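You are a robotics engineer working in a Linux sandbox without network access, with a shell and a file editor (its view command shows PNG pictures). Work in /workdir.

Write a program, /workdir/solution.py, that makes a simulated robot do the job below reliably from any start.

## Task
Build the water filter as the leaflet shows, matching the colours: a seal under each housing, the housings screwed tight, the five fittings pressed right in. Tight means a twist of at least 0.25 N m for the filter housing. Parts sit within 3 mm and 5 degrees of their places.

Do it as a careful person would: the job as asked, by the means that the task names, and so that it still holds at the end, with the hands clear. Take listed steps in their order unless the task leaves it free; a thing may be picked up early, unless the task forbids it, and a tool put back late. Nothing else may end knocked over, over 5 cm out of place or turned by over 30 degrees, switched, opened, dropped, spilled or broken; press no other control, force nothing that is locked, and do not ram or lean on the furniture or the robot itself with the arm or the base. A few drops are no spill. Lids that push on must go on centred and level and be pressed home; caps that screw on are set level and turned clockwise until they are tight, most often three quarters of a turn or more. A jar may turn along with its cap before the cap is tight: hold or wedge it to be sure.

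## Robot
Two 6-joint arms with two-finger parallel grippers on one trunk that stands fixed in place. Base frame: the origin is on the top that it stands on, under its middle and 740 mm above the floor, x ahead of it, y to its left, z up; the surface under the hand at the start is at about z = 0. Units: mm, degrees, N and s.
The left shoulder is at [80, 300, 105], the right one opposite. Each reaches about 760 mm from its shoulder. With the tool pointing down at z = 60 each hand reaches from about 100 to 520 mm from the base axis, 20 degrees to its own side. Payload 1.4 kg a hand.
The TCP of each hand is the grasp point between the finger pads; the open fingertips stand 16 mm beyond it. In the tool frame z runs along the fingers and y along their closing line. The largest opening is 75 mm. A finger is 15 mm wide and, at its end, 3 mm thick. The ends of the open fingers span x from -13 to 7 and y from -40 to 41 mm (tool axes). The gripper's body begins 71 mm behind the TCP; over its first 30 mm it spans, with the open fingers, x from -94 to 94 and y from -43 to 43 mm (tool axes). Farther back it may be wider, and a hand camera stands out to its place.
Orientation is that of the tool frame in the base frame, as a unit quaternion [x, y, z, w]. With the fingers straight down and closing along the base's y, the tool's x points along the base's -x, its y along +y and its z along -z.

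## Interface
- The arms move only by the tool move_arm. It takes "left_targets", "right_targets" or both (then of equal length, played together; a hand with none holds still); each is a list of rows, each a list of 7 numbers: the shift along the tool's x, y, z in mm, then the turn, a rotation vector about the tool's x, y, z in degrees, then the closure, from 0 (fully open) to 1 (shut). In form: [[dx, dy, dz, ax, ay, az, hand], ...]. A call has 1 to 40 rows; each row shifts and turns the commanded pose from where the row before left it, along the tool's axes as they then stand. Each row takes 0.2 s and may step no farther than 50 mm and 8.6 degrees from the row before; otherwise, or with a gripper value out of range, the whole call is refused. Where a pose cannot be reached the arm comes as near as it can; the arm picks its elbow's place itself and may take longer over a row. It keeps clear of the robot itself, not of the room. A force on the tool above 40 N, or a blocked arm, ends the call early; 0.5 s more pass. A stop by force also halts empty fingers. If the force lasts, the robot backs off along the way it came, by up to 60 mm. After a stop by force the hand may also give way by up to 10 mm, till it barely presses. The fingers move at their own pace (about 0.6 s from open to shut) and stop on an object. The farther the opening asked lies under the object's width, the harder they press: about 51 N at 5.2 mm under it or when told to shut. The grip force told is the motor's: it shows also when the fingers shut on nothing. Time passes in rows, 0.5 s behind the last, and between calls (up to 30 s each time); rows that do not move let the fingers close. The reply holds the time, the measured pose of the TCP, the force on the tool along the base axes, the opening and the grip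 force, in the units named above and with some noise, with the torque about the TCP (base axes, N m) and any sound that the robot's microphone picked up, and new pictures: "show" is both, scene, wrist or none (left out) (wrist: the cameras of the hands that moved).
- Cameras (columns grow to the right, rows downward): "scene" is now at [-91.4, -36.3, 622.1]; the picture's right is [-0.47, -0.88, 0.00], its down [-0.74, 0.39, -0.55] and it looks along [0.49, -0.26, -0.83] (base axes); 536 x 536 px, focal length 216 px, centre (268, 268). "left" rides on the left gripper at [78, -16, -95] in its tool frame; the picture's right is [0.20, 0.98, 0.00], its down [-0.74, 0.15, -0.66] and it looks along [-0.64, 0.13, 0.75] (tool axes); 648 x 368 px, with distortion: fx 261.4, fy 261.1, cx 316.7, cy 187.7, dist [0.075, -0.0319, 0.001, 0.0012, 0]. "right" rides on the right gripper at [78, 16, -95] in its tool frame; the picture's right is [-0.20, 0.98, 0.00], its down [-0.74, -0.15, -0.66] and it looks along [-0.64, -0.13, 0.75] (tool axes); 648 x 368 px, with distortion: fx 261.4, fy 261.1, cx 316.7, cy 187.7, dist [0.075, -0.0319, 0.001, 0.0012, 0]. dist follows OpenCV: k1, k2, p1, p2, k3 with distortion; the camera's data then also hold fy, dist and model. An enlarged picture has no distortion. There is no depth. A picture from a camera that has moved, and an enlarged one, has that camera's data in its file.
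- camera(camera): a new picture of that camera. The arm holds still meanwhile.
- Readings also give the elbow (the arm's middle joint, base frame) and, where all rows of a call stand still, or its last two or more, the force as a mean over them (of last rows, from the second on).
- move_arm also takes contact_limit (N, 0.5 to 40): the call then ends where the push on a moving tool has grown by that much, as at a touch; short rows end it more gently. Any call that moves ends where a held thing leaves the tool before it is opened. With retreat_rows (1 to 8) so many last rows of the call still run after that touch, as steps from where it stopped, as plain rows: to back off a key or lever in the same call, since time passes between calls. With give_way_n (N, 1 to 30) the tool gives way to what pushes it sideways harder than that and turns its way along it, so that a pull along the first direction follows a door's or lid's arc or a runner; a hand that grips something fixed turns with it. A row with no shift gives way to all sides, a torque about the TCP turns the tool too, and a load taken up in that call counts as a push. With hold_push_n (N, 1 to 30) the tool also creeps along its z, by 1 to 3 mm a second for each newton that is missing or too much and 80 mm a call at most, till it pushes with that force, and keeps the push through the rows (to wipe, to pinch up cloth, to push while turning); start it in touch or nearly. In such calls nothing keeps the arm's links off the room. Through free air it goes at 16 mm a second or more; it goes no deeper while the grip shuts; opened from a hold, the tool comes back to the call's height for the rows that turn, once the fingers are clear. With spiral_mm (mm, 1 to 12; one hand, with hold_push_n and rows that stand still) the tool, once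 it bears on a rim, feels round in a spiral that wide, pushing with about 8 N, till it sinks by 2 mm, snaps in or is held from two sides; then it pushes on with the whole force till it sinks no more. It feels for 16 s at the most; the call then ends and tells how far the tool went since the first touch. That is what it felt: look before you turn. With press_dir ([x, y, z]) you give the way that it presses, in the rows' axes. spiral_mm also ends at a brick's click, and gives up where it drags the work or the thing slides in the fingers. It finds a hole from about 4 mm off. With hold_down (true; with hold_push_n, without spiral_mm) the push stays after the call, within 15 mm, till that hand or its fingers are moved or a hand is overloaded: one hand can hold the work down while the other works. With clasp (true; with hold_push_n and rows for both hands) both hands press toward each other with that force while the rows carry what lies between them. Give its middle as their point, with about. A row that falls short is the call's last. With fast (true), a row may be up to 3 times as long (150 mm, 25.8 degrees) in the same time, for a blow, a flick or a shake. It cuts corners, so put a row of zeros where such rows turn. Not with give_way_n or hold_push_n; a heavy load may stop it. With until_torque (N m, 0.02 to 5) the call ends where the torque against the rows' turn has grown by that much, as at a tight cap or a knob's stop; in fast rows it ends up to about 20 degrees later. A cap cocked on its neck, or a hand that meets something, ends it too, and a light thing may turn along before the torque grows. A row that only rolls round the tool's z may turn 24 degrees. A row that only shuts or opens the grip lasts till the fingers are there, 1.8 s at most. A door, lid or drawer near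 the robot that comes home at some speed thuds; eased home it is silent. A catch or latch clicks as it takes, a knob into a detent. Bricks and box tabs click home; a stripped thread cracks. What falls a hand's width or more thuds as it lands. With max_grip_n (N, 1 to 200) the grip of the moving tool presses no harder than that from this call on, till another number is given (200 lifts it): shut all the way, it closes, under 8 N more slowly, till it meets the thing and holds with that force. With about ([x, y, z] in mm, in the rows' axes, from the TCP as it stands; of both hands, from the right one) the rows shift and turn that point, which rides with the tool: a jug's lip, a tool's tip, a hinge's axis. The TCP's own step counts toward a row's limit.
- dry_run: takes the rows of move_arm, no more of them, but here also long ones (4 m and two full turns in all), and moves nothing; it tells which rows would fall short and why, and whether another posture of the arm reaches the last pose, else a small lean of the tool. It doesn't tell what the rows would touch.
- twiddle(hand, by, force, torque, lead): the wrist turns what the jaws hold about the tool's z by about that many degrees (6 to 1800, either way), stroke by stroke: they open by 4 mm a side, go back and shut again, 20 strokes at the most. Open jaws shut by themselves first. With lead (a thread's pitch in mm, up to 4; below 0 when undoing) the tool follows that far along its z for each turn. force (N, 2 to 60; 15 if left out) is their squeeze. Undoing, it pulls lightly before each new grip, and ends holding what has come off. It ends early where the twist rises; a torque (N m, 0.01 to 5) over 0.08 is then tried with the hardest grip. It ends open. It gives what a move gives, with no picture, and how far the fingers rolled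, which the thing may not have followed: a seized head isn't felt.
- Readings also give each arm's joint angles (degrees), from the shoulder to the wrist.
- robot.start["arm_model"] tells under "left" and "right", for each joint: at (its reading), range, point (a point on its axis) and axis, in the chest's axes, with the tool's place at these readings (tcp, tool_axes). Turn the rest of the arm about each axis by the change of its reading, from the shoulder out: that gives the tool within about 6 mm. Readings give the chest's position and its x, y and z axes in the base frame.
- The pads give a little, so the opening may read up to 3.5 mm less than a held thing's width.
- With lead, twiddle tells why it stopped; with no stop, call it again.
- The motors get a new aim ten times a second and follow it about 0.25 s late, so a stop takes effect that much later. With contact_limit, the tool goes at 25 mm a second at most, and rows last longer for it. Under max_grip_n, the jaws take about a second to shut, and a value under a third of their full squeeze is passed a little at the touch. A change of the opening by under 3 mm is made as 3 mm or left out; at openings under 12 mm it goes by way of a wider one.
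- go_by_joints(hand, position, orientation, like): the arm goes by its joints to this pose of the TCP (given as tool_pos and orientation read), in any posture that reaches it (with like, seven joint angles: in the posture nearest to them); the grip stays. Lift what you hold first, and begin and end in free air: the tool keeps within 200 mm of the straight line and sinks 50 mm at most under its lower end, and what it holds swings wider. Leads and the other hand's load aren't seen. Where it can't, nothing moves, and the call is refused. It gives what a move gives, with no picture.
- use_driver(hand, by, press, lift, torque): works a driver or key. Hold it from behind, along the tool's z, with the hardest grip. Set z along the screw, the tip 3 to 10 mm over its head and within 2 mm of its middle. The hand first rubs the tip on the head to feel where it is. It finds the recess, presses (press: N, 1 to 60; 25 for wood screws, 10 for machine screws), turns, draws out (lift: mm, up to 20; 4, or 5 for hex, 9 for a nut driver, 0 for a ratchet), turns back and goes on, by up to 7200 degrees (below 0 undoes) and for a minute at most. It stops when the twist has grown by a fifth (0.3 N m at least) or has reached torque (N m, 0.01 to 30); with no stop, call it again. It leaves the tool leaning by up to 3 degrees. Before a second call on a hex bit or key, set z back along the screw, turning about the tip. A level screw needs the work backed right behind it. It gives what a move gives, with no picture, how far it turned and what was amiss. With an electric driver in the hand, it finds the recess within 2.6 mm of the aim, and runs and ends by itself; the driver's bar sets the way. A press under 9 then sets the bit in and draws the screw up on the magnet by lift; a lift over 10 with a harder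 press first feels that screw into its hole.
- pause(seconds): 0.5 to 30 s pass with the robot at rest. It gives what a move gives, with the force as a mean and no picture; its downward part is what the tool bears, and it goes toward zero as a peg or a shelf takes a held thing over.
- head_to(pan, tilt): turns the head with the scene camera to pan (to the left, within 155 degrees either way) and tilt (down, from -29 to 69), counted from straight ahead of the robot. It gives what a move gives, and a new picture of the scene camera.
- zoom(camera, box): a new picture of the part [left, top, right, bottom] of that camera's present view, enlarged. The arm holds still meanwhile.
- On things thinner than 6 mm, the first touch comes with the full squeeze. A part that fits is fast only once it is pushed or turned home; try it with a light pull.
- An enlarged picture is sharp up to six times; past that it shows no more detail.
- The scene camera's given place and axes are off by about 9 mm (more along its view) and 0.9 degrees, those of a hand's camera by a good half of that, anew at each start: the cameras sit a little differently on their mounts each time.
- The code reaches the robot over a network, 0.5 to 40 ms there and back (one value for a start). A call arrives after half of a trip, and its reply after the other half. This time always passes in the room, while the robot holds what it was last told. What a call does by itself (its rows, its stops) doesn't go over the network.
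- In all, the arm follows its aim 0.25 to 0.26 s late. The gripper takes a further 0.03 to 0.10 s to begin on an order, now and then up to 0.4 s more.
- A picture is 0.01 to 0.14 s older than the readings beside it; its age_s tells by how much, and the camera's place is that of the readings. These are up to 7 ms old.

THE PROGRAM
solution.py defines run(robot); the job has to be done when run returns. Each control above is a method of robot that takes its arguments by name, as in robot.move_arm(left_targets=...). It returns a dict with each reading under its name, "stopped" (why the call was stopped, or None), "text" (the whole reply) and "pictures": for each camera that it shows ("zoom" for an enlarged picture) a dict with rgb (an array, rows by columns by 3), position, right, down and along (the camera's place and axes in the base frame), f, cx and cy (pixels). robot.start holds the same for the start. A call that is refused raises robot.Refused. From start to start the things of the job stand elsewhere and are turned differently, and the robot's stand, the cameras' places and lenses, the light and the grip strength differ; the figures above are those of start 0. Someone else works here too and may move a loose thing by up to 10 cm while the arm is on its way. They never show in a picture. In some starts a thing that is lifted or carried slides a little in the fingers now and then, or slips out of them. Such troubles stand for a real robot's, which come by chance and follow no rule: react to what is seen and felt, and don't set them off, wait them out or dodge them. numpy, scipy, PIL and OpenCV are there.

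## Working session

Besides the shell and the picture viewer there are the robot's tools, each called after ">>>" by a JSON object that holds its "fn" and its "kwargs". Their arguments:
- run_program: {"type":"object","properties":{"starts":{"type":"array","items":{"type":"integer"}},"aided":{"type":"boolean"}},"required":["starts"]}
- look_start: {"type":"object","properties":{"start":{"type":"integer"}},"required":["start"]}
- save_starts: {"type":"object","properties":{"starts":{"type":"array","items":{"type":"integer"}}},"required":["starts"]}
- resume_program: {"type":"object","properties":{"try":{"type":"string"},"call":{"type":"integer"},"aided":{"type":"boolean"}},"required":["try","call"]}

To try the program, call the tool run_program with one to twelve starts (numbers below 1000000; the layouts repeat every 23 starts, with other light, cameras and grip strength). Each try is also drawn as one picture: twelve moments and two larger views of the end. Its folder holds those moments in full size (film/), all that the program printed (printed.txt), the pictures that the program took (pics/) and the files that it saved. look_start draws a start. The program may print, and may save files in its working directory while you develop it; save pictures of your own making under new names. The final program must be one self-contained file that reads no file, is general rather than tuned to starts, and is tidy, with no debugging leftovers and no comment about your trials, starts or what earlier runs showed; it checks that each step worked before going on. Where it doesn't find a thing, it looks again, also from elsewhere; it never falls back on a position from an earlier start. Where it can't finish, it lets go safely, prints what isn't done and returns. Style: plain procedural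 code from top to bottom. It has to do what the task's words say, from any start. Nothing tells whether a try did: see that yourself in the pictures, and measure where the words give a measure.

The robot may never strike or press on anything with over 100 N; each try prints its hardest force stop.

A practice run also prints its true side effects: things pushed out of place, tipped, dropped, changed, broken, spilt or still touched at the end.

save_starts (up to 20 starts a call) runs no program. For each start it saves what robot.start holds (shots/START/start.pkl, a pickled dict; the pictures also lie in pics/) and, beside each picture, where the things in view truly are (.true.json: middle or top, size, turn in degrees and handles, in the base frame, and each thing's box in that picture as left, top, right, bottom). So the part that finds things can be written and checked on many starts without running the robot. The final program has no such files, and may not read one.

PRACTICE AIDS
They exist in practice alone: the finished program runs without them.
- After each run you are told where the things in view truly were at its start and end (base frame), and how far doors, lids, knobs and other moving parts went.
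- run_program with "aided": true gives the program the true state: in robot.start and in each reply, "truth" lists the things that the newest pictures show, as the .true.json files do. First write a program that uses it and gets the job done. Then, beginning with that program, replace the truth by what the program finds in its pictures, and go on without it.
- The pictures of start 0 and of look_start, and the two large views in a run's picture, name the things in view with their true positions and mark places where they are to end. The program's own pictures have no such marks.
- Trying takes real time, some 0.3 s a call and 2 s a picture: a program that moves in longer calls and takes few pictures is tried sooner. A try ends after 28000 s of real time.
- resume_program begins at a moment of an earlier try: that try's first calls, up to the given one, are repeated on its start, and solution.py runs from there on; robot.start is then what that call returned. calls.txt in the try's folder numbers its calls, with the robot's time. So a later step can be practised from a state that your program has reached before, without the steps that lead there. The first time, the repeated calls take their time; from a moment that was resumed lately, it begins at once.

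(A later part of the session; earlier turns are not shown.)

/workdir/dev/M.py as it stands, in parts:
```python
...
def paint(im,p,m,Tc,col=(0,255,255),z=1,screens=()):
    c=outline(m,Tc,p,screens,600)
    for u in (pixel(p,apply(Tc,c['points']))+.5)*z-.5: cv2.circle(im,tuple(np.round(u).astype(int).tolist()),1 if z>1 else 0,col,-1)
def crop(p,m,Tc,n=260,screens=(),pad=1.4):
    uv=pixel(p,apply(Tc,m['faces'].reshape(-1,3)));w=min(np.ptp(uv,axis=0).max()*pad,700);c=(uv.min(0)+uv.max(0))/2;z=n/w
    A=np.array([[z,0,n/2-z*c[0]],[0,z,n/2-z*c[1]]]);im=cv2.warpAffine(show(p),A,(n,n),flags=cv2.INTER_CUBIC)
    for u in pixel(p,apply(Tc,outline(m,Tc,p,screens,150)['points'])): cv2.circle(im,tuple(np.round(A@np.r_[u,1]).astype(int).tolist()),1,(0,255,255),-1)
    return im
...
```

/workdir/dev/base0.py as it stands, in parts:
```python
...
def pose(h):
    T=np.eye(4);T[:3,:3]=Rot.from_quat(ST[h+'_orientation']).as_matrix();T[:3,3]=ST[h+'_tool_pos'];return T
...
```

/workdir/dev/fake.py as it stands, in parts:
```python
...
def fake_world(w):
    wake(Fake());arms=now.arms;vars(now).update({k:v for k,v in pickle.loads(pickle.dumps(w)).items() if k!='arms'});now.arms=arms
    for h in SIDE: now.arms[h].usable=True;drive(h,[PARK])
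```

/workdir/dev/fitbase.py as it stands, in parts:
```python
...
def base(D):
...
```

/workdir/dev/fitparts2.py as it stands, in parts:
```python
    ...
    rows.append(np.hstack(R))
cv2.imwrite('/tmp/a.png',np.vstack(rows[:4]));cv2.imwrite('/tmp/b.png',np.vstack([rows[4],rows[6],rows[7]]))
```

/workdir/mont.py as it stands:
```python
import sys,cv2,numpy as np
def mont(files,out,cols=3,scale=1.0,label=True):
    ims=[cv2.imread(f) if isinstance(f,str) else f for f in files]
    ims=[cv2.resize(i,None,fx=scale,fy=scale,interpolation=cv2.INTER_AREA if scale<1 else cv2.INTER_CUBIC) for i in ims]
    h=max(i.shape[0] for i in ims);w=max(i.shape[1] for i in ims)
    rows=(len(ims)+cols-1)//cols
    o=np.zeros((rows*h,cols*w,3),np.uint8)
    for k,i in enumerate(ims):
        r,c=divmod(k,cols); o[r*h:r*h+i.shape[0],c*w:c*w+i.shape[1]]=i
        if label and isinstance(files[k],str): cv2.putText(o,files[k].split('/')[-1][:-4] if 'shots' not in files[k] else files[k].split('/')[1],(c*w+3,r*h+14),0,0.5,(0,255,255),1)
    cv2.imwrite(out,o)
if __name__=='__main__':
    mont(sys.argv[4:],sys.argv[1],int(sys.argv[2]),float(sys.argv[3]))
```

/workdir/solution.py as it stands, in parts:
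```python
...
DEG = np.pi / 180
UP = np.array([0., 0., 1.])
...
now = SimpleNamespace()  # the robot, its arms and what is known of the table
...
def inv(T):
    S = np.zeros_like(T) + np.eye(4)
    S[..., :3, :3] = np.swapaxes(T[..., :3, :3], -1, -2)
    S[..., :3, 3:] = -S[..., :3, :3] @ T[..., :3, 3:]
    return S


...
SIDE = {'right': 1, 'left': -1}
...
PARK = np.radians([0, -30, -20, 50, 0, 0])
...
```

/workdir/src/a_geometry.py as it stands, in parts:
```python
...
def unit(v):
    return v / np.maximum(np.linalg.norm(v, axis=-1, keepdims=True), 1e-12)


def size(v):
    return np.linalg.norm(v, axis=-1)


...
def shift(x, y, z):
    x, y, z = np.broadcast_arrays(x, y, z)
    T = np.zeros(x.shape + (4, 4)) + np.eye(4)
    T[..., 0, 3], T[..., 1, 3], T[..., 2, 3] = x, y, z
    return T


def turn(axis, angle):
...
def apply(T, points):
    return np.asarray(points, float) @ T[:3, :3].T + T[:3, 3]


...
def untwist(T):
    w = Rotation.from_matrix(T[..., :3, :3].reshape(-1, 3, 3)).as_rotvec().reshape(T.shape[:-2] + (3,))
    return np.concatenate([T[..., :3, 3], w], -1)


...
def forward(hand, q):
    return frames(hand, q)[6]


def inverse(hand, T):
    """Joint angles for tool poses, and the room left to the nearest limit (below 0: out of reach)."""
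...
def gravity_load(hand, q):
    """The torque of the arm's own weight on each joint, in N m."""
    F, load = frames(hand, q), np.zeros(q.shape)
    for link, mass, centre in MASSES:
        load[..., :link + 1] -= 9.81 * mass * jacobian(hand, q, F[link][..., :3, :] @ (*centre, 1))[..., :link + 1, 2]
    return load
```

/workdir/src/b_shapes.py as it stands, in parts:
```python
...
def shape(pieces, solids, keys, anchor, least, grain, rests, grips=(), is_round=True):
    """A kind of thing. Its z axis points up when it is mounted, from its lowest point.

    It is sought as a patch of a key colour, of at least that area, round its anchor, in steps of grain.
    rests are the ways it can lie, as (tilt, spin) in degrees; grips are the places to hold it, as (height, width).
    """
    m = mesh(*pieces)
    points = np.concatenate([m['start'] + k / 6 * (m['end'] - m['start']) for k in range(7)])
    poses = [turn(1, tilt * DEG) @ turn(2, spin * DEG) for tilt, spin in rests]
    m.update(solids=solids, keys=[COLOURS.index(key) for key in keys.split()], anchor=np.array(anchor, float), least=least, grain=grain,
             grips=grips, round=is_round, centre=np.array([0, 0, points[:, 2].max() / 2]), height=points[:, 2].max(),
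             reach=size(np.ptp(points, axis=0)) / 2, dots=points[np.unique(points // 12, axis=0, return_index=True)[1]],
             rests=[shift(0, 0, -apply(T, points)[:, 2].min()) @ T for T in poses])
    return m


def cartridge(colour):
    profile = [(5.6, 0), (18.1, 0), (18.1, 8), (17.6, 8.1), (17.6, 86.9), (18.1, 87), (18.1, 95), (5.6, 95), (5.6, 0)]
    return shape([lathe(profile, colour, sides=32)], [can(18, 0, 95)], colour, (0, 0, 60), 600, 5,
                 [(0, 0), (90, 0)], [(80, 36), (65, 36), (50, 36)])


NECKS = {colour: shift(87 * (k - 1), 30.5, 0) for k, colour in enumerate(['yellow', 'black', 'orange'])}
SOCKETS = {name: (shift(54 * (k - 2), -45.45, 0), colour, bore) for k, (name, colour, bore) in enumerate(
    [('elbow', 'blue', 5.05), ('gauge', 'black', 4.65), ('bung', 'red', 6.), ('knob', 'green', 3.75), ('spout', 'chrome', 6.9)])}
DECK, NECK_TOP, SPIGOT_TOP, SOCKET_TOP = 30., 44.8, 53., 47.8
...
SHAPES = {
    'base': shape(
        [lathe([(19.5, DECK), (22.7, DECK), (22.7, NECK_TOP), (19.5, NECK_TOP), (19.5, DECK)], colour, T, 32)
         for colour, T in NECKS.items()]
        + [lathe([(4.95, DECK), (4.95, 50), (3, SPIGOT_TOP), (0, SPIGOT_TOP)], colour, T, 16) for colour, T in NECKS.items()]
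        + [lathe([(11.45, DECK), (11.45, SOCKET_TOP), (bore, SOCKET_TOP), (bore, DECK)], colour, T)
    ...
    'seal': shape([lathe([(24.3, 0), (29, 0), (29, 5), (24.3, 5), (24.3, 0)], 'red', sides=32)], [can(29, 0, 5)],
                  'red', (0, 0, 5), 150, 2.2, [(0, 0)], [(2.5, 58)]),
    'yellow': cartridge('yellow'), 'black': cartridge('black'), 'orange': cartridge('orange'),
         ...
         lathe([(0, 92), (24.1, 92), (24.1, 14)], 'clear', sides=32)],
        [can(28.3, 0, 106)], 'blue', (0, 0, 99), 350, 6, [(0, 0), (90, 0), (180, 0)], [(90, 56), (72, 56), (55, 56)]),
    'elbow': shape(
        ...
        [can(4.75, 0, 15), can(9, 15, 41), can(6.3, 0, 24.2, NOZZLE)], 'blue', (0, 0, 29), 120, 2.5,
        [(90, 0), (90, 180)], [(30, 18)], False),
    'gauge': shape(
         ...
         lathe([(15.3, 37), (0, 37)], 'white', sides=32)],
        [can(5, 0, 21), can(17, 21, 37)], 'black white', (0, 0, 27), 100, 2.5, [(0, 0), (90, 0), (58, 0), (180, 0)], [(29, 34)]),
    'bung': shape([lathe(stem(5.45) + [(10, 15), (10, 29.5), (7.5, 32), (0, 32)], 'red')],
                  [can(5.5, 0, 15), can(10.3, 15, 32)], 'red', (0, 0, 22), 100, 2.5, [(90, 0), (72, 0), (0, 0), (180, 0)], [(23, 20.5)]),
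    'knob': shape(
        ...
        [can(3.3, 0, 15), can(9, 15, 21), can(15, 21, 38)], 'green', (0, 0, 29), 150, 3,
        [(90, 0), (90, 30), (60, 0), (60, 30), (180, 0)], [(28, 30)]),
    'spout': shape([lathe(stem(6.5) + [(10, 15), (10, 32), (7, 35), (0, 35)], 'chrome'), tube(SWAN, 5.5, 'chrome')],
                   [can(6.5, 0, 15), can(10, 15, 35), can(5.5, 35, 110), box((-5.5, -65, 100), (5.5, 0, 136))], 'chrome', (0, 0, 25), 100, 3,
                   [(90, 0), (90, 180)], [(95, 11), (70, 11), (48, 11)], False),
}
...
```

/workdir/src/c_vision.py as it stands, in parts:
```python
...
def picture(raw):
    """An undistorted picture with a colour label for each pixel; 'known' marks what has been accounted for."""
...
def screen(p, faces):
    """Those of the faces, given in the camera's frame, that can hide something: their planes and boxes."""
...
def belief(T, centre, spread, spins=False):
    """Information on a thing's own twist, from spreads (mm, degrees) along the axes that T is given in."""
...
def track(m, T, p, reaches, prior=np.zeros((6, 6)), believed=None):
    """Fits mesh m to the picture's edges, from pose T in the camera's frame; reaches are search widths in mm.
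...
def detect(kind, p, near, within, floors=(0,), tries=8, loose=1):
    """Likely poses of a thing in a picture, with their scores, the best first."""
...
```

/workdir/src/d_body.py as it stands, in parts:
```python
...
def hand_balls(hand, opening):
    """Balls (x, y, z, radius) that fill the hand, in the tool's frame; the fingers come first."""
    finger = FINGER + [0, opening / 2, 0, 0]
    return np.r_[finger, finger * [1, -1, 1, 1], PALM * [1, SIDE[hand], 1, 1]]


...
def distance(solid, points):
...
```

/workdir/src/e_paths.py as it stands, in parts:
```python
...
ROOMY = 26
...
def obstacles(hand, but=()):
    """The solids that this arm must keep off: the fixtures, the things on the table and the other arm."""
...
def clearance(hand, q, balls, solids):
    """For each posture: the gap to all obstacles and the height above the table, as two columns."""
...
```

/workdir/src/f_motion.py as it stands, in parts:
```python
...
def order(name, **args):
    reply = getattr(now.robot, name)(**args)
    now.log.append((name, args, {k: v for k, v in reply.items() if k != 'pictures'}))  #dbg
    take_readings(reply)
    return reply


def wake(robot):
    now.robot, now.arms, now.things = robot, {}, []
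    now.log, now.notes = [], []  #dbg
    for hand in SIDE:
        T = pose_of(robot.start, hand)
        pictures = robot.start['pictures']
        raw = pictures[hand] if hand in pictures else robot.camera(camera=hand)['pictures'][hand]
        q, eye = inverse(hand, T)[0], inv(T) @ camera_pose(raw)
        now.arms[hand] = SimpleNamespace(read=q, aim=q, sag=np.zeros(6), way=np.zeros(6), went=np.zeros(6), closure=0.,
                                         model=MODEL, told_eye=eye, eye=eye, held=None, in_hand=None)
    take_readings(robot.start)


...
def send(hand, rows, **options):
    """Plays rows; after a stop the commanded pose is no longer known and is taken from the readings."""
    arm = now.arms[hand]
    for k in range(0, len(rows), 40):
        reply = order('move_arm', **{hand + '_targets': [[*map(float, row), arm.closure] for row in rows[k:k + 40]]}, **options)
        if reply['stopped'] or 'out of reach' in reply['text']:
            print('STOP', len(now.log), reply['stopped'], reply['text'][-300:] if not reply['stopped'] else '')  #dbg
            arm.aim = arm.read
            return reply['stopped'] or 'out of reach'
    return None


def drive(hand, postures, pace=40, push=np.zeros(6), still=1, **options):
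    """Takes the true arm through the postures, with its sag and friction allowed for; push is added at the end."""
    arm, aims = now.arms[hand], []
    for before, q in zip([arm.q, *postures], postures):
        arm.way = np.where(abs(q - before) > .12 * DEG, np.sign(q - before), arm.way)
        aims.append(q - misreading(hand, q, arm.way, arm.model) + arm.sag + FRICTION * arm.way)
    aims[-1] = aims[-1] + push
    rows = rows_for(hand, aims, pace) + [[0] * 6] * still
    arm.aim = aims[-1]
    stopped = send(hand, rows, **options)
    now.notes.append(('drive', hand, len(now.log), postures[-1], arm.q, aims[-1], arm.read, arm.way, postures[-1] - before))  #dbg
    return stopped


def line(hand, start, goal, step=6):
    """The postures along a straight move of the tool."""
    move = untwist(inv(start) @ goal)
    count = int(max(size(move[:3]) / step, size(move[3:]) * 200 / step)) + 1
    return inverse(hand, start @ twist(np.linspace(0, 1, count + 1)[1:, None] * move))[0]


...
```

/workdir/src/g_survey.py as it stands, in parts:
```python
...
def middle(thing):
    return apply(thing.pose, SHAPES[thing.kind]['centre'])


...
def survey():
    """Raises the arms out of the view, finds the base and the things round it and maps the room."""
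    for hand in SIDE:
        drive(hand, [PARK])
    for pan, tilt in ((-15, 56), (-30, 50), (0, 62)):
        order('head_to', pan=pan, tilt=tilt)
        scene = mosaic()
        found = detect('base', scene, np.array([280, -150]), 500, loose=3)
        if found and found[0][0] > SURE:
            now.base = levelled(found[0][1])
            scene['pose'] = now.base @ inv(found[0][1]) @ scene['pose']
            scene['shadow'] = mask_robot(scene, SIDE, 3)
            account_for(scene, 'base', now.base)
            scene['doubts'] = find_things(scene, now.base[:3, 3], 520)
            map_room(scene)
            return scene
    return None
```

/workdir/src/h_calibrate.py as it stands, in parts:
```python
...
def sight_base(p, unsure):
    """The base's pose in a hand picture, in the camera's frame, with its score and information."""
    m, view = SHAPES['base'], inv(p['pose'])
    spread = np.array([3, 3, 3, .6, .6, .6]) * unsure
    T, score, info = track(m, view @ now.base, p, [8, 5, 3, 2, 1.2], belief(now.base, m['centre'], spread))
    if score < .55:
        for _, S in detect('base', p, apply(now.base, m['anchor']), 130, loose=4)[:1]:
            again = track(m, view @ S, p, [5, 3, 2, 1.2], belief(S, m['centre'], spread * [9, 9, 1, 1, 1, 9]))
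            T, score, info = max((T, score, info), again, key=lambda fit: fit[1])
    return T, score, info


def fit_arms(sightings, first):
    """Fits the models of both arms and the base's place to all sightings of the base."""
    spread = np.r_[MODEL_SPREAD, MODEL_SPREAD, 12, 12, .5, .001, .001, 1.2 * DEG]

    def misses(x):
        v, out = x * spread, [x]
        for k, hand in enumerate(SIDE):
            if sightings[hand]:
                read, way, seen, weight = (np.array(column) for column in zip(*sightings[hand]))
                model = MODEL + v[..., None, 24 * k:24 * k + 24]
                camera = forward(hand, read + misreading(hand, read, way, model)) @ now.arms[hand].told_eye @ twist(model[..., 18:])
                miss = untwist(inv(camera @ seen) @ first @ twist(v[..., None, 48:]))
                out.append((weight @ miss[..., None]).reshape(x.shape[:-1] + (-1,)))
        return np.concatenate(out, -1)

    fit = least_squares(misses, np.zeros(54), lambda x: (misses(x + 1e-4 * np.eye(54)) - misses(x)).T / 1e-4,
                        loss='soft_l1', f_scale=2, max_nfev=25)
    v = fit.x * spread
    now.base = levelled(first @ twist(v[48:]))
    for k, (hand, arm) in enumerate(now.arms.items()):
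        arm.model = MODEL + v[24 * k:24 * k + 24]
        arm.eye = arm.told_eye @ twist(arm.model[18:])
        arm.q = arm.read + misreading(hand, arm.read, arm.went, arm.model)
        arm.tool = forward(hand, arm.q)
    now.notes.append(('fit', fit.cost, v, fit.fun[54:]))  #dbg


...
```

>>> {"fn": "run_program", "kwargs": {"starts": [0,1,13]}}

```text
start 0: the program ran to its end; ended at 102 s after 44 calls; force stops 0; side effects: none; picture: runs/011_start0/film.png
truly, at the start (base frame, mm): filter base middle [293.0, -329.0, 27.0], turned -89.0 degrees; seal ring middle [426.0, -228.0, 19.0], turned 90.0 degrees; sediment cartridge middle [390.0, -115.0, 48.0], turned 70.0 degrees; seal ring middle [426.0, -315.0, 19.0], turned 90.0 degrees; carbon cartridge middle [463.0, -138.0, 48.0], turned -157.0 degrees; seal ring middle [426.0, -402.0, 19.0], turned 90.0 degrees; resin cartridge middle [214.0, -130.0, 48.0], turned -51.0 degrees; filter housing middle [68.0, -138.0, 28.0], turned -34.0 degrees; filter housing middle [285.0, -32.0, 28.0], turned 89.0 degrees; filter housing middle [495.0, -49.0, 53.0], turned 114.0 degrees; inlet elbow middle [468.0, -449.0, 8.0], turned 57.0 degrees; pressure gauge middle [588.0, -579.0, 19.0], turned -166.0 degrees; drain bung middle [501.0, -388.0, 11.0], turned 149.0 degrees; tap knob middle [164.0, -310.0, 15.0], turned 177.0 degrees; swan spout middle [258.0, -560.0, 75.0], turned -90.0 degrees; jet manifold middle [430.0, 300.0, 13.0], turned -90.0 degrees
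truly, at the end (base frame, mm): filter base middle [293.0, -329.0, 27.0], turned -89.0 degrees; seal ring middle [426.0, -228.0, 19.0], turned 90.0 degrees; sediment cartridge middle [390.0, -115.0, 48.0], turned 70.0 degrees; seal ring middle [426.0, -315.0, 19.0], turned 90.0 degrees; carbon cartridge middle [463.0, -138.0, 48.0], turned -157.0 degrees; seal ring middle [426.0, -402.0, 19.0], turned 90.0 degrees; resin cartridge middle [214.0, -130.0, 48.0], turned -51.0 degrees; filter housing middle [68.0, -138.0, 28.0], turned -34.0 degrees; filter housing middle [285.0, -32.0, 28.0], turned 89.0 degrees; filter housing middle [495.0, -49.0, 53.0], turned 114.0 degrees; inlet elbow middle [468.0, -449.0, 8.0], turned 57.0 degrees; pressure gauge middle [588.0, -579.0, 19.0], turned -166.0 degrees; drain bung middle [501.0, -388.0, 11.0], turned 149.0 degrees; tap knob middle [164.0, -310.0, 15.0], turned 177.0 degrees; swan spout middle [258.0, -560.0, 75.0], turned -90.0 degrees
== checkpoint 10 survey cpu 8
['rack', 'board', 'seal', 'seal', 'seal', 'yellow', 'orange', 'housing', 'housing', 'housing', 'black', 'knob', 'bung', 'elbow', 'gauge']
right view 12 0.72 [11.75  0.54 -0.08 -0.95 -2.71  2.11]
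right view 14 0.65 [ -6.51 -15.52  -5.92  -1.64   0.68  -0.17]
right view 16 0.65 [ 0.14 -0.92 -0.17 -0.44 -0.45 -0.39]
right view 18 0.59 [ 0.36 -1.18 -1.97 -0.59 -0.54 -0.03]
right view 20 0.73 [ 0.38 -0.1   0.5  -0.29  0.2  -0.14]
right view 22 0.78 [-0.82 -0.83 -0.22 -0.42  0.1   0.07]
right view 24 0.68 [ 0.39 -0.11  0.06 -0.3  -0.52  0.12]
right view 26 0.74 [-0.19 -0.4  -0.51 -0.59 -0.52  0.21]
left view 29 0.66 [12.07  1.78 -8.56 -1.1  -0.47 -0.84]
left view 31 0.73 [ 0.62  0.68  1.   -0.17  0.59  0.01]
left view 33 0.68 [ 0.24 -7.58 -1.04  0.03  0.06  0.1 ]
left view 35 0.68 [-0.32 -2.13 -2.36  0.14 -0.01  0.1 ]
left view 37 0.79 [ 0.78  0.14  1.23 -0.32  0.08 -0.23]
left view 39 0.72 [ 0.38  2.11 -1.62  0.    0.01  0.25]
left view 41 0.71 [ 1.25 -0.77 -0.4   0.16 -0.14  0.03]
left view 43 0.72 [-1.    0.38 -0.8  -0.26  0.26 -0.  ]
== checkpoint 44 calibrated cpu 12
20.650707320110122
right [-1.12 -0.58  0.11  0.53  2.13  1.62  0.    0.07  0.09  0.25  0.34  0.6  -0.06 -0.03 -0.01 -0.03  0.   -0.08] [-4.77 -3.17 -1.04] [ 0.23 -0.14  0.14]
left [-0.42 -0.75  0.46  0.35  0.83 -0.23  0.    0.07  0.08  0.17  0.68  0.74 -0.17 -0.05 -0.04 -0.03 -0.11 -0.05] [-0.3  2.1 -8.8] [-0.    0.21  0.19]
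base [ 286.4  -327.98] -89.66133300104723

start 1: the program ran to its end; ended at 111 s after 48 calls; force stops 0; side effects: none; picture: runs/011_start1/film.png
truly, at the start (base frame, mm): filter base middle [293.0, -115.0, 27.0], turned -90.0 degrees; seal ring middle [426.0, -28.0, 19.0], turned 90.0 degrees; sediment cartridge middle [80.0, -90.0, 48.0], turned 79.0 degrees; seal ring middle [426.0, -115.0, 19.0], turned 90.0 degrees; carbon cartridge middle [501.0, -214.0, 48.0], turned 77.0 degrees; seal ring middle [426.0, -202.0, 19.0], turned 90.0 degrees; resin cartridge middle [510.0, -76.0, 48.0], turned 26.0 degrees; filter housing middle [281.0, 70.0, 28.0], turned 170.0 degrees; filter housing middle [237.0, 186.0, 53.0], turned 96.0 degrees; filter housing middle [449.0, 120.0, 28.0], turned -97.0 degrees; inlet elbow middle [519.0, -154.0, 8.0], turned 31.0 degrees; drain bung middle [514.0, -5.0, 11.0], turned -12.0 degrees; tap knob middle [623.0, -351.0, 15.0], turned 110.0 degrees; swan spout middle [242.0, -347.0, 75.0], turned -99.0 degrees; pilot nozzle middle [398.0, 300.0, 38.0], turned 90.0 degrees; flame probe middle [398.0, 258.0, 38.0], turned 90.0 degrees
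truly, at the end (base frame, mm): filter base middle [293.0, -115.0, 27.0], turned -90.0 degrees; seal ring middle [426.0, -28.0, 19.0], turned 90.0 degrees; sediment cartridge middle [80.0, -90.0, 48.0], turned 79.0 degrees; seal ring middle [426.0, -115.0, 19.0], turned 90.0 degrees; carbon cartridge middle [501.0, -214.0, 48.0], turned 77.0 degrees; seal ring middle [426.0, -202.0, 19.0], turned 90.0 degrees; resin cartridge middle [510.0, -76.0, 48.0], turned 26.0 degrees; filter housing middle [281.0, 70.0, 28.0], turned 170.0 degrees; filter housing middle [237.0, 186.0, 53.0], turned 96.0 degrees; filter housing middle [449.0, 120.0, 28.0], turned -97.0 degrees; inlet elbow middle [519.0, -154.0, 8.0], turned 31.0 degrees; pressure gauge middle [148.0, -361.0, 19.0], turned -110.0 degrees; drain bung middle [514.0, -5.0, 11.0], turned -12.0 degrees; tap knob middle [623.0, -351.0, 15.0], turned 110.0 degrees; swan spout middle [242.0, -347.0, 75.0], turned -99.0 degrees
== checkpoint 12 survey cpu 9
['rack', 'board', 'seal', 'seal', 'seal', 'yellow', 'orange', 'housing', 'housing', 'housing', 'black', 'bung', 'elbow']
right view 14 0.70 [-4.58 -3.45 -3.81 -0.86  1.38  0.8 ]
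right view 16 0.69 [ 8.78  7.47  3.35  0.1  -1.1  -0.45]
right view 19 0.60 [ 2.7   1.95 -0.46  0.5  -0.1  -0.09]
right view 21 0.69 [-0.48 -0.95 -0.02 -0.08  0.11  0.14]
right view 23 0.75 [-0.1   0.19 -0.22  0.21  0.16 -0.03]
right view 25 0.71 [ 0.84  0.3   0.5  -0.16  0.06  0.17]
right view 27 0.66 [ 0.02 -0.37 -0.4  -0.38 -0.1   0.03]
right view 29 0.69 [ 0.    0.23 -0.05 -0.35  0.17  0.05]
left view 32 0.71 [-5.19  4.49 -0.62 -1.13  1.12  2.7 ]
left view 34 0.74 [ 2.97 -0.68  3.91 -0.1  -1.48  0.2 ]
left view 36 0.62 [ 3.39  1.23  2.79  0.16 -0.44 -0.41]
left view 39 0.72 [-1.18  0.26 -0.73 -0.6   0.21  0.34]
left view 41 0.74 [-0.75  1.02 -2.11  0.04 -0.08 -0.  ]
left view 43 0.73 [ 0.19 -0.89 -1.   -0.38 -0.52 -0.21]
left view 45 0.71 [ 0.41  0.2   0.52 -0.24 -0.34  0.17]
left view 47 0.69 [ 0.26 -0.22 -0.06 -0.17 -0.56  0.  ]
== checkpoint 48 calibrated cpu 12
17.257897926715852
right [-0.28 -0.21 -0.47  0.64 -1.09  1.43 -0.    0.05  0.07  0.36  0.65  0.69 -0.17 -0.04  0.   -0.   -0.05 -0.05] [-0.12  3.62  1.76] [-0.46 -0.24 -0.11]
left [ 0.12  0.04 -0.47 -0.4  -1.25  3.89 -0.    0.06  0.09  0.48  0.65  0.6  -0.14 -0.09  0.01 -0.   -0.07 -0.03] [-0.71 -3.3   1.38] [-0.26 -0.16  0.05]
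base [ 291.85 -117.16] -90.73939424752119

start 13: the program ran to its end; ended at 113 s after 52 calls; force stops 0; side effects: none; picture: runs/011_start13/film.png
truly, at the start (base frame, mm): filter base middle [215.0, -94.0, 27.0], turned 178.0 degrees; seal ring middle [436.0, -13.0, 19.0], turned 91.0 degrees; sediment cartridge middle [398.0, 71.0, 48.0], turned -138.0 degrees; seal ring middle [438.0, -100.0, 19.0], turned 91.0 degrees; carbon cartridge middle [494.0, 102.0, 48.0], turned -139.0 degrees; seal ring middle [440.0, -187.0, 19.0], turned 91.0 degrees; resin cartridge middle [324.0, 68.0, 48.0], turned 56.0 degrees; filter housing middle [119.0, 154.0, 28.0], turned -145.0 degrees; filter housing middle [239.0, 65.0, 53.0], turned 121.0 degrees; filter housing middle [501.0, 190.0, 28.0], turned 22.0 degrees; inlet elbow middle [322.0, -409.0, 8.0], turned 10.0 degrees; pressure gauge middle [173.0, -274.0, 19.0], turned -111.0 degrees; drain bung middle [390.0, -404.0, 11.0], turned 36.0 degrees; tap knob middle [463.0, -425.0, 15.0], turned -38.0 degrees; swan spout middle [286.0, -355.0, 75.0], turned -84.0 degrees; pilot nozzle middle [398.0, 300.0, 38.0], turned 90.0 degrees
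truly, at the end (base frame, mm): filter base middle [215.0, -94.0, 27.0], turned 178.0 degrees; seal ring middle [436.0, -13.0, 19.0], turned 91.0 degrees; sediment cartridge middle [398.0, 71.0, 48.0], turned -138.0 degrees; seal ring middle [438.0, -100.0, 19.0], turned 91.0 degrees; carbon cartridge middle [494.0, 102.0, 48.0], turned -139.0 degrees; seal ring middle [440.0, -187.0, 19.0], turned 91.0 degrees; resin cartridge middle [324.0, 68.0, 48.0], turned 56.0 degrees; filter housing middle [119.0, 154.0, 28.0], turned -145.0 degrees; filter housing middle [239.0, 65.0, 53.0], turned 121.0 degrees; filter housing middle [501.0, 190.0, 28.0], turned 22.0 degrees; inlet elbow middle [322.0, -409.0, 8.0], turned 10.0 degrees; pressure gauge middle [173.0, -274.0, 19.0], turned -111.0 degrees; drain bung middle [390.0, -404.0, 11.0], turned 36.0 degrees; tap knob middle [463.0, -425.0, 15.0], turned -38.0 degrees; swan spout middle [286.0, -355.0, 75.0], turned -84.0 degrees
== checkpoint 16 survey cpu 10
['rack', 'board', 'seal', 'seal', 'seal', 'yellow', 'housing', 'housing', 'housing', 'black', 'knob', 'bung', 'elbow', 'gauge']
right view 18 0.69 [-8.36  6.6  -9.    1.4  -0.14  0.55]
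right view 20 0.71 [ 0.97 -8.59  1.79 -1.08 -1.09  0.55]
right view 23 0.70 [ 4.54 -0.09 -5.03  0.87 -0.04 -0.02]
right view 25 0.77 [-0.56  2.78  1.06 -0.13 -0.79 -0.03]
right view 27 0.70 [ 0.06  0.7  -0.24  0.34 -0.1  -0.01]
right view 29 0.72 [-0.54  0.21  0.09 -0.25 -0.43  0.09]
right view 31 0.67 [-0.51 -0.67  0.14 -0.02 -0.23 -0.13]
right view 33 0.67 [-0.44  0.57 -0.34  0.08  0.08 -0.03]
left view 36 0.74 [ 7.01 -3.15 -2.71 -0.09  0.2  -2.21]
left view 38 0.73 [ 2.42 -0.45 -0.43 -0.1   0.24  0.  ]
left view 41 0.74 [ 1.05  5.45  6.32  0.43 -0.71 -0.26]
left view 43 0.72 [-0.05  1.01  1.07  0.08 -1.05 -0.22]
left view 45 0.75 [ 0.19 -0.88 -0.4   0.   -0.43 -0.15]
left view 47 0.73 [-0.48  1.12  0.38  0.37  0.29  0.15]
left view 49 0.71 [ 1.48  0.03 -1.6  -0.28 -0.34  0.04]
left view 51 0.71 [-0.13 -0.32  0.71 -0.15 -0.28  0.12]
== checkpoint 52 calibrated cpu 13
18.551149575307885
right [-1.01  0.17 -0.84 -0.1   1.17 -0.74 -0.    0.06  0.05  0.16  0.53  0.68 -0.15 -0.09  0.01 -0.03 -0.03 -0.05] [ 3.17 -0.85 -3.92] [ 0.22  0.06 -0.14]
left [ 0.94  0.26 -0.5   0.48  0.15 -1.14  0.    0.05  0.08  0.27  0.45  0.66 -0.16 -0.04 -0.03  0.02 -0.01 -0.03] [-5.24  2.78  2.26] [ 0.23 -0.1   0.05]
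base [219.84 -91.85] 178.29438149205222
```

```bash
cd /workdir; cat > /tmp/v.py <<'E'
exec(open('dev/M.py').read())
for d in sorted(glob.glob('runs/011_*')):
    log,notes=pickle.load(open(d+'/log.pkl','rb'))
    for h in SIDE:
        D=[n for n in notes if n[0]=='drive' and n[1]==h]
        e=np.array([n[5]-n[6] for n in D])/DEG;w=np.array([n[7] for n in D]);g=np.array([gravity_load(h,n[6]) for n in D])
        print(d,h)
        o=[]
        for j in range(6):
            A=np.c_[np.ones(len(D)),w[:,j],g[:,j]];x=np.linalg.solve(A.T@A+np.diag([0,0,.01]),A.T@e[:,j]);o.append([*x,(A@x-e[:,j]).std()])
        print(np.array(o).T)
print(e,w)
E
timeout 100 python /tmp/v.py; tail -5 runs/011_start1/calls.txt
```

```text
runs/011_start0 right
[[ 0.4  -0.48  1.31  0.07 -0.17  0.13]
 [ 0.66  0.06  0.46  0.68  0.73  0.38]
 [ 0.    0.11 -0.21 -0.15  0.38 -1.24]
 [ 0.56  0.15  0.21  0.21  0.68  0.3 ]]
runs/011_start0 left
[[-0.2   0.25  4.54  1.62  0.17  0.01]
 [ 0.04  1.04  1.53  0.73  0.49  0.43]
 [ 0.   -0.01 -0.9  -1.27 -0.   -0.71]
 [ 0.32  0.38  0.86  0.27  0.23  0.16]]
runs/011_start1 right
[[ 0.11  0.18  1.6  -0.28 -0.04  0.25]
 [ 0.24  0.62  0.58  0.73  0.23  0.47]
 [ 0.   -0.03 -0.29 -0.05 -0.23 -3.09]
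 [ 0.37  0.11  0.14  0.17  0.51  0.34]]
runs/011_start1 left
[[ 0.08  0.51 -0.66 -0.37 -0.16  0.1 ]
 [ 0.27  0.83  0.36  0.68  0.49  0.45]
 [ 0.   -0.07  0.12  0.31 -0.09  1.31]
 [ 0.19  0.16  0.47  0.34  0.27  0.17]]
runs/011_start13 right
[[ 0.3   0.1  -0.18 -0.06 -0.22  0.03]
 [-0.26  0.31  0.63  0.5   0.83  0.44]
 [ 0.    0.02  0.01  0.13  1.01  1.2 ]
 [ 0.57  0.14  0.16  0.15  0.41  0.16]]
runs/011_start13 left
[[-0.22 -0.18  1.69 -0.4   0.09 -0.25]
 [ 0.26  0.39  0.71  0.54  0.52  0.62]
 [ 0.    0.06 -0.31  0.23  0.17 -0.59]
 [ 0.25  0.34  0.27  0.27  0.26  0.19]]
[[-0.41 -0.13 -0.26 -0.47  0.25  0.21]
 [-0.39  0.82  0.1   0.69 -0.2  -0.65]
 [ 0.19 -0.98  1.03 -1.07 -0.5  -1.22]
 [-0.18 -0.2   0.57  0.07  0.51  0.5 ]
 [ 0.26  0.86 -0.79  0.53 -0.38  0.47]
 [ 0.37 -0.45  0.43 -0.54 -0.54  0.31]
 [ 0.05  0.25 -0.4  -0.19 -0.43 -1.11]
 [-0.77 -0.64  0.84 -0.65  1.18 -1.01]
 [-0.57  0.54 -1.1   0.62  0.87 -0.62]
 [-0.23 -0.26 -0.02  0.15  0.25  0.47]] [[ 1. -1. -1. -1.  1.  1.]
 [-1.  1.  1.  1. -1. -1.]
 [ 1. -1.  1. -1. -1. -1.]
 [-1. -1.  1.  1.  1.  1.]
 [ 1.  1. -1.  1. -1.  1.]
 [ 1. -1.  1. -1. -1.  1.]
 [ 1.  1. -1.  1. -1. -1.]
 [-1. -1.  1. -1.  1. -1.]
 [-1.  1. -1.  1.  1. -1.]
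 [ 1.  1. -1.  1.  1.  1.]]
44 101.6 s move_arm
45 101.6 s camera
46 104.5 s move_arm
47 104.5 s camera
48 111.2 s move_arm
```

```bash
cd /workdir; python - <<'E'
s=open('src/b_shapes.py').read()
s=s.replace("grips are the places to hold it, as (height, width).","""grips are the ways to hold it, as
    (width, heights, how far beyond the TCP, spin, how far aside).""")
s=s.replace("[(80, 36), (65, 36), (50, 36)])","[(36, (50, 66, 82), (0,), 0, 0)])")
s=s.replace("[(2.5, 58)]","[(58, (2.5,), (7, 10), 0, 0)]")
s=s.replace("[(90, 56), (72, 56), (55, 56)]","[(56, (50, 70, 92), (0,), 0, 0)]")
s=s.replace("[(30, 18)], False)","""[(33, (31,), (6, 10, 12.5), spin, aside) for spin, aside in ((0, -7.6), (180, 7.6))]
        + [(18, (28,), (2, 8), spin, 0) for spin in (90, 270)], False)""")
s=s.replace("[(29, 34)]","[(34, (29, 32), (3, 8, 11), 0, 0)]")
s=s.replace("[(23, 20.5)]","[(20.5, (22, 25), (6, 10, 12.5), 0, 0)]")
s=s.replace("[(28, 30)]","[(28, (28,), (3, 7, 11), 0, 0)]")
s=s.replace("[(95, 11), (70, 11), (48, 11)]","[(11, (50, 75, 100, 120), (0, 8), spin, 0) for spin in (90, 270)]")
open('src/b_shapes.py','w').write(s)
s=open('src/f_motion.py').read()
s=s.replace("held=None, in_hand=None)","held=None, in_hand=None, off_centre=0.)")
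s=s.replace('''def drive(''','''def resync(hand):
    """Gives the arm, in free air, a commanded pose that is known exactly."""
    arm = now.arms[hand]
    T = forward(hand, arm.read)
    try:
        order('go_by_joints', hand=hand, position=T[:3, 3].tolist(), orientation=Rotation.from_matrix(T[:3, :3]).as_quat().tolist())
    except now.robot.Refused:
        return
    arm.aim, arm.sag, arm.lost = inverse(hand, T)[0], np.zeros(6), False


def drive(''')
s=s.replace("            arm.aim = arm.read\n","            arm.aim, arm.lost = arm.read, True\n")
s=s.replace('''def line(''','''def pinpoint(hand, goal, onward, point, tolerance):
    """Brings a point of the tool exactly to its place, with each joint last moving as it will on the way onward."""
    arm = now.arms[hand]
    q, further = inverse(hand, np.array([goal, onward]))[0]
    way = np.where(abs(further - q) > .15 * DEG, np.sign(further - q), np.where(arm.way, arm.way, 1))
    run_up = q - way * np.radians([.8, .8, .8, 1.2, 1.2, 1.2]) - (further - q) * 6 / size(onward[:3, 3] - goal[:3, 3])
    for _ in range(4):
        if drive(hand, [run_up, (run_up + q) / 2, q], 9, still=2):
            return False
        arm.sag = arm.sag + .85 * (q - arm.q)
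        print('  pin', len(now.log), apply(arm.tool, point) - apply(goal, point), (arm.q - q) / DEG, way)  #dbg
        if size((apply(arm.tool, point) - apply(goal, point)) * [1, 1, .4]) < tolerance:
            break
    return True


def line(''')
open('src/f_motion.py','w').write(s)
s=open('src/g_survey.py').read()
s=s.replace("        drive(hand, [PARK])\n","        resync(hand)\n        drive(hand, [PARK])\n")
open('src/g_survey.py','w').write(s)
E
cat > src/i_grasps.py <<'E'


# ---------------------------------------------------------------- choosing how to hold a thing

SPINS = turn(2, np.arange(24) * 15 * DEG)
LEANS = np.arange(-100, 101, 10) * DEG
BACK_OFF = 48


def all_grasps(kind):
    """The tool poses in the thing's own frame that keep the hand off it, with their widths and costs."""
    m, found = SHAPES[kind], []
    for width, heights, depths, spin, aside in m['grips']:
        balls = hand_balls('right', min(width + 16, 75))
        for height, depth, lean in [(h, d, lean) for h in heights for d in depths for lean in LEANS]:
            G = turn(2, spin * DEG) @ shift(0, aside, height) @ turn(1, np.pi + lean) @ shift(0, 0, -depth)
            if min((distance(solid, apply(G, balls[:, :3])) - balls[:, 3]).min() for solid in m['solids']) > 4:
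                found.append((G, width, .06 * depth + .01 * abs(height - m['centre'][2])))
    return [np.array(column) for column in zip(*found)]


GRASPS = {kind: all_grasps(kind) for kind in SHAPES if SHAPES[kind]['grips']}


def raised(T, height):
    return shift(0, 0, height) @ T


def backed_off(tool, far=BACK_OFF):
    away = far * unit(UP - tool[..., :3, 2])
    return shift(away[..., 0], away[..., 1], away[..., 2]) @ tool


def rate(hand, tools, opening, rise, solids):
    """What it costs to have the tool at these poses, to rise from there and to back off; inf where it cannot."""
    poses = np.stack([tools, raised(tools, rise), backed_off(tools), backed_off(tools, 20), raised(tools, rise / 2)])
    q, room = inverse(hand, poses)
    balls = hand_balls(hand, min(opening, 75))
    room, gap = room.min(0), np.full(len(tools), -1.)
    ok = np.nonzero(room > 3 * DEG)[0]
    ok = ok[(tools[ok, 2, :3] @ balls[:, :3].T + tools[ok, 2, 3:] - balls[:, 3]).min(1, initial=99) > 1]
    gap[ok] = ROOMY
    for postures in q[:4 + (rise > 50)]:
        if len(ok):
            gap[ok] = np.minimum(gap[ok], clearance(hand, postures[ok], balls, solids)[:, 0])
            ok = ok[gap[ok] > 2]
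    cost = (np.maximum(14 - gap, 0) / 5) ** 2 + (np.maximum(14 * DEG - room, 0) / (8 * DEG)) ** 2
    return np.where(gap > 2, cost, np.inf)


def rate_holds(hand, kind, poses, spare, rise, solids, wanted=True):
    """The cost of each grasp (columns) of a thing at each of the poses (rows)."""
    tools, widths, _ = GRASPS[kind]
    cost = np.full((len(poses), len(tools)), np.inf)
    for width in np.unique(widths[wanted]):
        some = (widths == width) & wanted
        cost[:, some] = rate(hand, (poses[:, None] @ tools[some]).reshape(-1, 4, 4), width + spare, rise, solids).reshape(len(poses), -1)
    return cost


def spins_of(kind):
    return SPINS if SHAPES[kind]['round'] else SPINS[:1]


def rate_picks(hand, thing, pose=None, wanted=True):
    poses = (thing.pose if pose is None else pose) @ spins_of(thing.kind)
    return rate_holds(hand, thing.kind, poses, 15, 25, obstacles(hand, [thing]), wanted) + GRASPS[thing.kind][2]


def rate_seats(hand, thing, seat, wanted=True):
    poses = now.base @ seat.pose @ shift(0, 0, seat.short) @ SPINS
    cost = rate_holds(hand, thing.kind, poses, 8, seat.rise - seat.short, obstacles(hand, [thing]), wanted)
    if not SHAPES[thing.kind]['round']:
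        cost[1:] += 4
    return cost
E
cat > src/j_handling.py <<'E'


# ---------------------------------------------------------------- picking and placing

def seat_for(kind, colour=None):
    """Where a thing goes on the base, how far above that it is brought in, and how far above it may be let go."""
    if kind in SOCKETS:
        return SimpleNamespace(pose=SOCKETS[kind][0] @ shift(0, 0, SOCKET_TOP - 15), rise=22, short=5)
    rise, short = {'seal': (31, 7), 'housing': (104, 10)}.get(kind, (31, 0))
    return SimpleNamespace(pose=NECKS[colour] @ shift(0, 0, DECK), rise=rise, short=short)


def enter_others(p, but=None):
    for thing in now.things:
        if thing is not but and thing.pose is not None and size(middle(thing) - p['pose'][:3, 3]) < 420:
            p['screens'].append(screen(p, apply(inv(p['pose']) @ thing.pose, SHAPES[thing.kind]['faces'])))


def sight_held(hand, p, spread=(2, 2.5, 2, 1, 3, 1)):
    """Finds the held thing in its hand's picture, and enters it as hiding what lies behind."""
    arm = now.arms[hand]
    m = SHAPES[arm.held.kind]
    T, score, _ = track(m, inv(arm.eye) @ arm.in_hand, p, [6, 4, 2.5, 1.5, 1], belief(arm.in_hand, m['centre'], spread, m['round']))
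    print('  held', len(now.log), f'{score:.2f}', untwist(arm.eye @ T @ inv(arm.in_hand)) * [1, 1, 1, 57, 57, 57])  #dbg
    now.notes.append(('fit', len(now.log), arm.held.kind, T, score))  #dbg
    if score > .3:
        arm.in_hand = arm.eye @ T
    p['screens'].append(screen(p, apply(inv(arm.eye) @ arm.in_hand, m['faces'])))
    return score
E
python - <<'E'
s=open('/workdir/src/h_calibrate.py').read()
s=s.replace("now.notes.append(('fit',","now.notes.append(('arms',")
s=s.replace("    return T, score, info\n","    now.notes.append(('fit', len(now.log), 'base', T, score))  #dbg\n    return T, score, info\n")
open('/workdir/src/h_calibrate.py','w').write(s)
E
cat > /tmp/t4.py <<'E'
exec(open('dev/M.py').read());exec(open('dev/fake.py').read())
print({k:len(v[0]) for k,v in GRASPS.items()})
for d,w,tr,D in pickle.load(open(f'/tmp/world{sys.argv[1]}.pkl','rb')):
    fake_world(w);o=d[-8:]+': ';t0=time.time()
    for kinds in (['seal']*3,list(NECKS),['housing']*3,['elbow','gauge','bung','knob']):
      for kind,col in zip(kinds,list(NECKS)+[None]):
        ts=[t for t in now.things if t.kind==kind and t.seat is None];seat=seat_for(kind,col);best=(np.inf,);pk=np.inf
        if not ts: continue
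        for t in ts:
          for h in SIDE:
            a=rate_picks(h,t).min(0);b=rate_seats(h,t,seat,np.isfinite(a)).min(0);g=(a+b).argmin();pk=min(pk,a.min())
            if a[g]+b[g]<best[0]: best=(a[g]+b[g],t,h,g)
        if np.isinf(best[0]): t=ts[0];o+=f' {kind[:4]}:--({pk:.1f})'
        else: t=best[1];G=GRASPS[kind][0][best[3]];o+=f' {kind[:4]}:{best[2][0]}{best[0]:.1f}/{np.degrees(np.arctan2(G[2,0],-G[2,2])):.0f}'
        t.seat=seat;t.pose=now.base@seat.pose
    print(o,f'{time.time()-t0:.0f}s',flush=True)
E
export OMP_NUM_THREADS=1; (timeout 400 python /tmp/t3.py 0 > /tmp/o0 2>&1 & timeout 400 python /tmp/t3.py 1 > /tmp/o1 2>&1; wait);  (timeout 400 python /tmp/t4.py 0 > /tmp/o0 2>&1 & timeout 400 python /tmp/t4.py 1 > /tmp/o1 2>&1; wait); cat /tmp/o0 /tmp/o1
```

```text
{'seal': 42, 'yellow': 63, 'black': 63, 'orange': 63, 'housing': 54, 'elbow': 210, 'gauge': 126, 'bung': 126, 'knob': 63, 'spout': 203}
8_start0:  seal:r6.3/-0 seal:r6.3/-0 seal:r6.4/-0 yell:r0.0/-50 blac:r0.0/-60 oran:r0.0/-50 hous:r0.0/-60 hous:r0.2/-70 hous:--(0.0) elbo:--(inf) gaug:r1.9/-40 bung:--(0.8) knob:--(inf) 1s
8_start2:  seal:r6.4/-0 seal:r6.4/-0 seal:r6.4/-0 yell:r0.0/-50 blac:r0.0/-60 oran:r0.0/-60 hous:r0.0/40 hous:r0.9/-70 hous:r0.0/40 elbo:r5.9/50 bung:--(0.7) knob:--(inf) 1s
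9_start1:  seal:r6.9/-0 seal:r7.2/-10 seal:r7.4/-0 yell:r0.0/-50 blac:r0.0/-50 oran:r0.0/-60 hous:r0.0/-60 hous:l0.8/-70 hous:r0.8/-60 elbo:--(1.1) bung:r2.3/50 knob:r5.0/20 1s
_start12:  seal:r6.2/-0 seal:r6.5/-0 seal:r7.2/-0 yell:r0.0/-60 blac:r0.0/-60 oran:r0.0/-30 hous:r0.2/40 hous:l3.0/-70 hous:--(0.0) gaug:r0.3/-40 bung:r7.7/40 knob:--(0.5) 1s
_start17:  seal:r6.2/-0 seal:r6.2/-0 seal:r6.6/-0 yell:r0.0/-40 blac:r0.0/-60 hous:l0.0/-80 hous:r0.0/-60 elbo:--(inf) bung:--(0.7) knob:--(0.7) 1s
_start20:  seal:r5.2/-0 seal:r5.5/-0 seal:r6.0/-10 yell:r0.0/-60 blac:l0.0/-50 oran:r0.0/-10 hous:r0.0/40 hous:r4.3/-80 hous:--(0.0) bung:r2.7/60 knob:--(inf) 1s
9_start3:  seal:r6.1/-0 seal:r6.1/-0 seal:r6.3/-0 yell:r0.0/-50 blac:r0.0/-40 oran:r0.0/-60 hous:l0.0/-80 hous:r0.2/-70 hous:--(0.4) elbo:--(inf) gaug:r6.1/-40 knob:--(inf) 1s
{'seal': 42, 'yellow': 63, 'black': 63, 'orange': 63, 'housing': 54, 'elbow': 210, 'gauge': 126, 'bung': 126, 'knob': 63, 'spout': 203}
_start13:  seal:r7.9/-0 seal:--(inf) seal:--(inf) yell:l0.5/-30 blac:r0.0/-60 hous:r0.0/40 hous:l0.0/-60 hous:--(0.0) elbo:--(inf) gaug:r0.3/10 bung:--(6.3) knob:--(inf) 1s
8_start4:  seal:r6.5/-0 seal:r7.3/-0 seal:r7.4/-0 yell:l0.0/-60 blac:r0.0/-50 oran:r0.0/-50 hous:r0.3/60 hous:l0.0/60 hous:l0.2/-90 elbo:--(1.3) gaug:r0.4/-0 bung:--(0.7) knob:--(inf) 1s
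_start10:  seal:r6.2/-0 seal:r6.2/-0 seal:r6.4/-0 yell:l0.0/-60 blac:r0.0/-10 oran:r0.0/-60 hous:l0.2/-90 hous:r2.8/-70 hous:r0.1/40 elbo:--(inf) gaug:--(inf) bung:r2.0/-60 knob:--(0.5) 1s
_start14:  seal:r6.2/-0 seal:r6.5/-0 seal:r7.1/-0 yell:r0.0/-60 blac:r0.0/-60 oran:r0.0/-60 hous:l0.0/-60 hous:r6.2/60 hous:r0.4/-70 elbo:r8.9/-70 gaug:r0.3/-50 bung:r2.0/-60 knob:--(0.8) 1s
_start19:  seal:r6.8/-0 seal:r7.0/-0 seal:r8.3/-10 yell:r0.0/-40 blac:l0.3/-20 oran:l0.0/-60 hous:r0.0/-60 hous:l0.2/-70 hous:l1.0/40 elbo:--(2.5) gaug:--(inf) bung:--(inf) knob:--(0.7) 1s
_start22:  seal:r6.4/-0 seal:r6.8/-0 seal:r7.7/-0 yell:r0.0/-60 blac:r0.0/-50 oran:r0.0/-40 hous:l0.0/60 hous:r1.5/-70 hous:l6.5/-80 elbo:--(inf) gaug:r1.3/-40 bung:--(0.9) knob:--(inf) 1s
9_start8:  seal:r7.5/-0 seal:r8.7/-10 seal:--(5.9) yell:r0.0/-30 blac:r0.0/-40 oran:l0.0/-30 hous:l0.2/-50 hous:l0.4/-70 hous:--(0.1) elbo:--(inf) bung:--(inf) knob:--(inf) 1s
```

```bash
cd /workdir; cat > /tmp/t5.py <<'E'
exec(open('dev/M.py').read());exec(open('dev/fake.py').read())
S={d:raw for d,raw,tr in pickle.load(open('/tmp/surv.pkl','rb'))};ims=[]
for d,w,tr,D in pickle.load(open(f'/tmp/world0.pkl','rb'))+pickle.load(open(f'/tmp/world1.pkl','rb')):
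    fake_world(w)
    for t in now.things:
        if t.kind in GRASPS and min(rate_picks(h,t).min() for h in SIDE)==np.inf:
            p=picture(S[d]);p['pose']=D.__class__ and p['pose'];sc,T=detect('base',p,np.array([280,-200]),400,loose=3)[0];p['pose']=now.base@inv(T)@p['pose']
            im=crop(p,SHAPES[t.kind],inv(p['pose'])@t.pose,300,pad=5);cv2.putText(im,f'{d[-2:]} {t.kind} {middle(t).round()}',(3,16),0,.5,(0,0,255),2);ims.append(im)
            # best gap ignoring pieces
            tools=(t.pose@spins_of(t.kind))[:,None]@GRASPS[t.kind][0];tools=tools.reshape(-1,4,4);q,room=inverse('right',tools);ok=room>3*DEG
            b=hand_balls('right',GRASPS[t.kind][1][0]+15);c=clearance('right',q[ok],b,obstacles('right',[t])) if ok.any() else np.zeros((0,2));ok2=c[:,1]>1
            print(d[-8:],t.kind,middle(t).round(),'wall',round(now.wall),'axis',t.pose[:3,2],'ik',ok.sum(),'table',ok2.sum(),'gap',c[ok2,0].max(initial=-99).round(1))
ims+=[ims[0]*0]*(-len(ims)%6)
cv2.imwrite('/tmp/a.png',np.vstack([np.hstack(ims[i:i+6]) for i in range(0,len(ims),6)]))
E
sed -i 's/outline(m,Tc,p,screens,600)/outline(m,Tc,p,600)/; s/outline(m,Tc,p,screens,150)/outline(m,Tc,p,150)/' dev/M.py; timeout 300 python /tmp/t5.py
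```

```text
8_start0 knob [ 162. -307.   15.] wall -644 axis [ 1.   -0.05 -0.01] ik 271 table 20 gap -8.5
8_start0 elbow [ 461. -454.    9.] wall -644 axis [ 0.86 -0.5  -0.01] ik 6 table 4 gap -2.9
8_start2 knob [ 422. -591.   12.] wall -640 axis [-0.34 -0.81  0.48] ik 201 table 44 gap -3.5
9_start1 elbow [ 506. -151.    9.] wall -440 axis [ 0.53 -0.85 -0.01] ik 17 table 10 gap -16.4
_start17 elbow [ 432. -598.    9.] wall -636 axis [-0.07 -1.   -0.02] ik 7 table 1 gap -69.6
_start20 knob [ 458. -523.   15.] wall -564 axis [ 0.53 -0.85 -0.  ] ik 51 table 8 gap -44.2
9_start3 knob [ 402. -304.   12.] wall -492 axis [-0.73  0.47  0.5 ] ik 481 table 50 gap 1.9
9_start3 elbow [ 282. -461.    9.] wall -492 axis [ 0.88 -0.47 -0.02] ik 12 table 5 gap -46.2
_start13 seal [ 434. -102.   17.] wall -448 axis [ 0.01 -0.    1.  ] ik 322 table 227 gap -1.5
_start13 seal [432. -15.  18.] wall -448 axis [0.02 0.   1.  ] ik 276 table 187 gap -0.6
_start13 knob [ 456. -426.   15.] wall -448 axis [-0.78  0.63  0.  ] ik 248 table 25 gap -6.2
_start13 elbow [ 307. -410.    9.] wall -448 axis [ 0.19 -0.98 -0.03] ik 19 table 6 gap -57.0
8_start4 knob [ 211. -426.   13.] wall -464 axis [ 0.02 -1.   -0.  ] ik 186 table 13 gap -51.7
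_start10 elbow [ 365. -626.    9.] wall -644 axis [0.3  0.95 0.  ] ik 52 table 15 gap -11.6
_start10 gauge [ 533. -616.   18.] wall -644 axis [ 0.01 -0.01  1.  ] ik 385 table 163 gap -3.1
_start19 bung [ 515. -361.   10.] wall -444 axis [ 1.   -0.07 -0.01] ik 48 table 4 gap -0.7
_start19 gauge [ 527. -430.   18.] wall -444 axis [0.01 0.   1.  ] ik 766 table 507 gap -2.3
_start22 knob [ 414. -400.   15.] wall -452 axis [ 0.38 -0.92  0.01] ik 103 table 16 gap -35.8
_start22 elbow [ 506. -261.    9.] wall -452 axis [-1. -0. -0.] ik 27 table 7 gap -5.4
9_start8 knob [ 418. -414.   15.] wall -436 axis [-0.98 -0.19  0.  ] ik 240 table 27 gap -6.7
9_start8 bung [ 336. -162.   10.] wall -436 axis [-0.3  -0.95  0.  ] ik 635 table 26 gap -0.8
9_start8 elbow [ 499. -397.    9.] wall -436 axis [-0.7  -0.72 -0.  ] ik 47 table 11 gap -39.8
```

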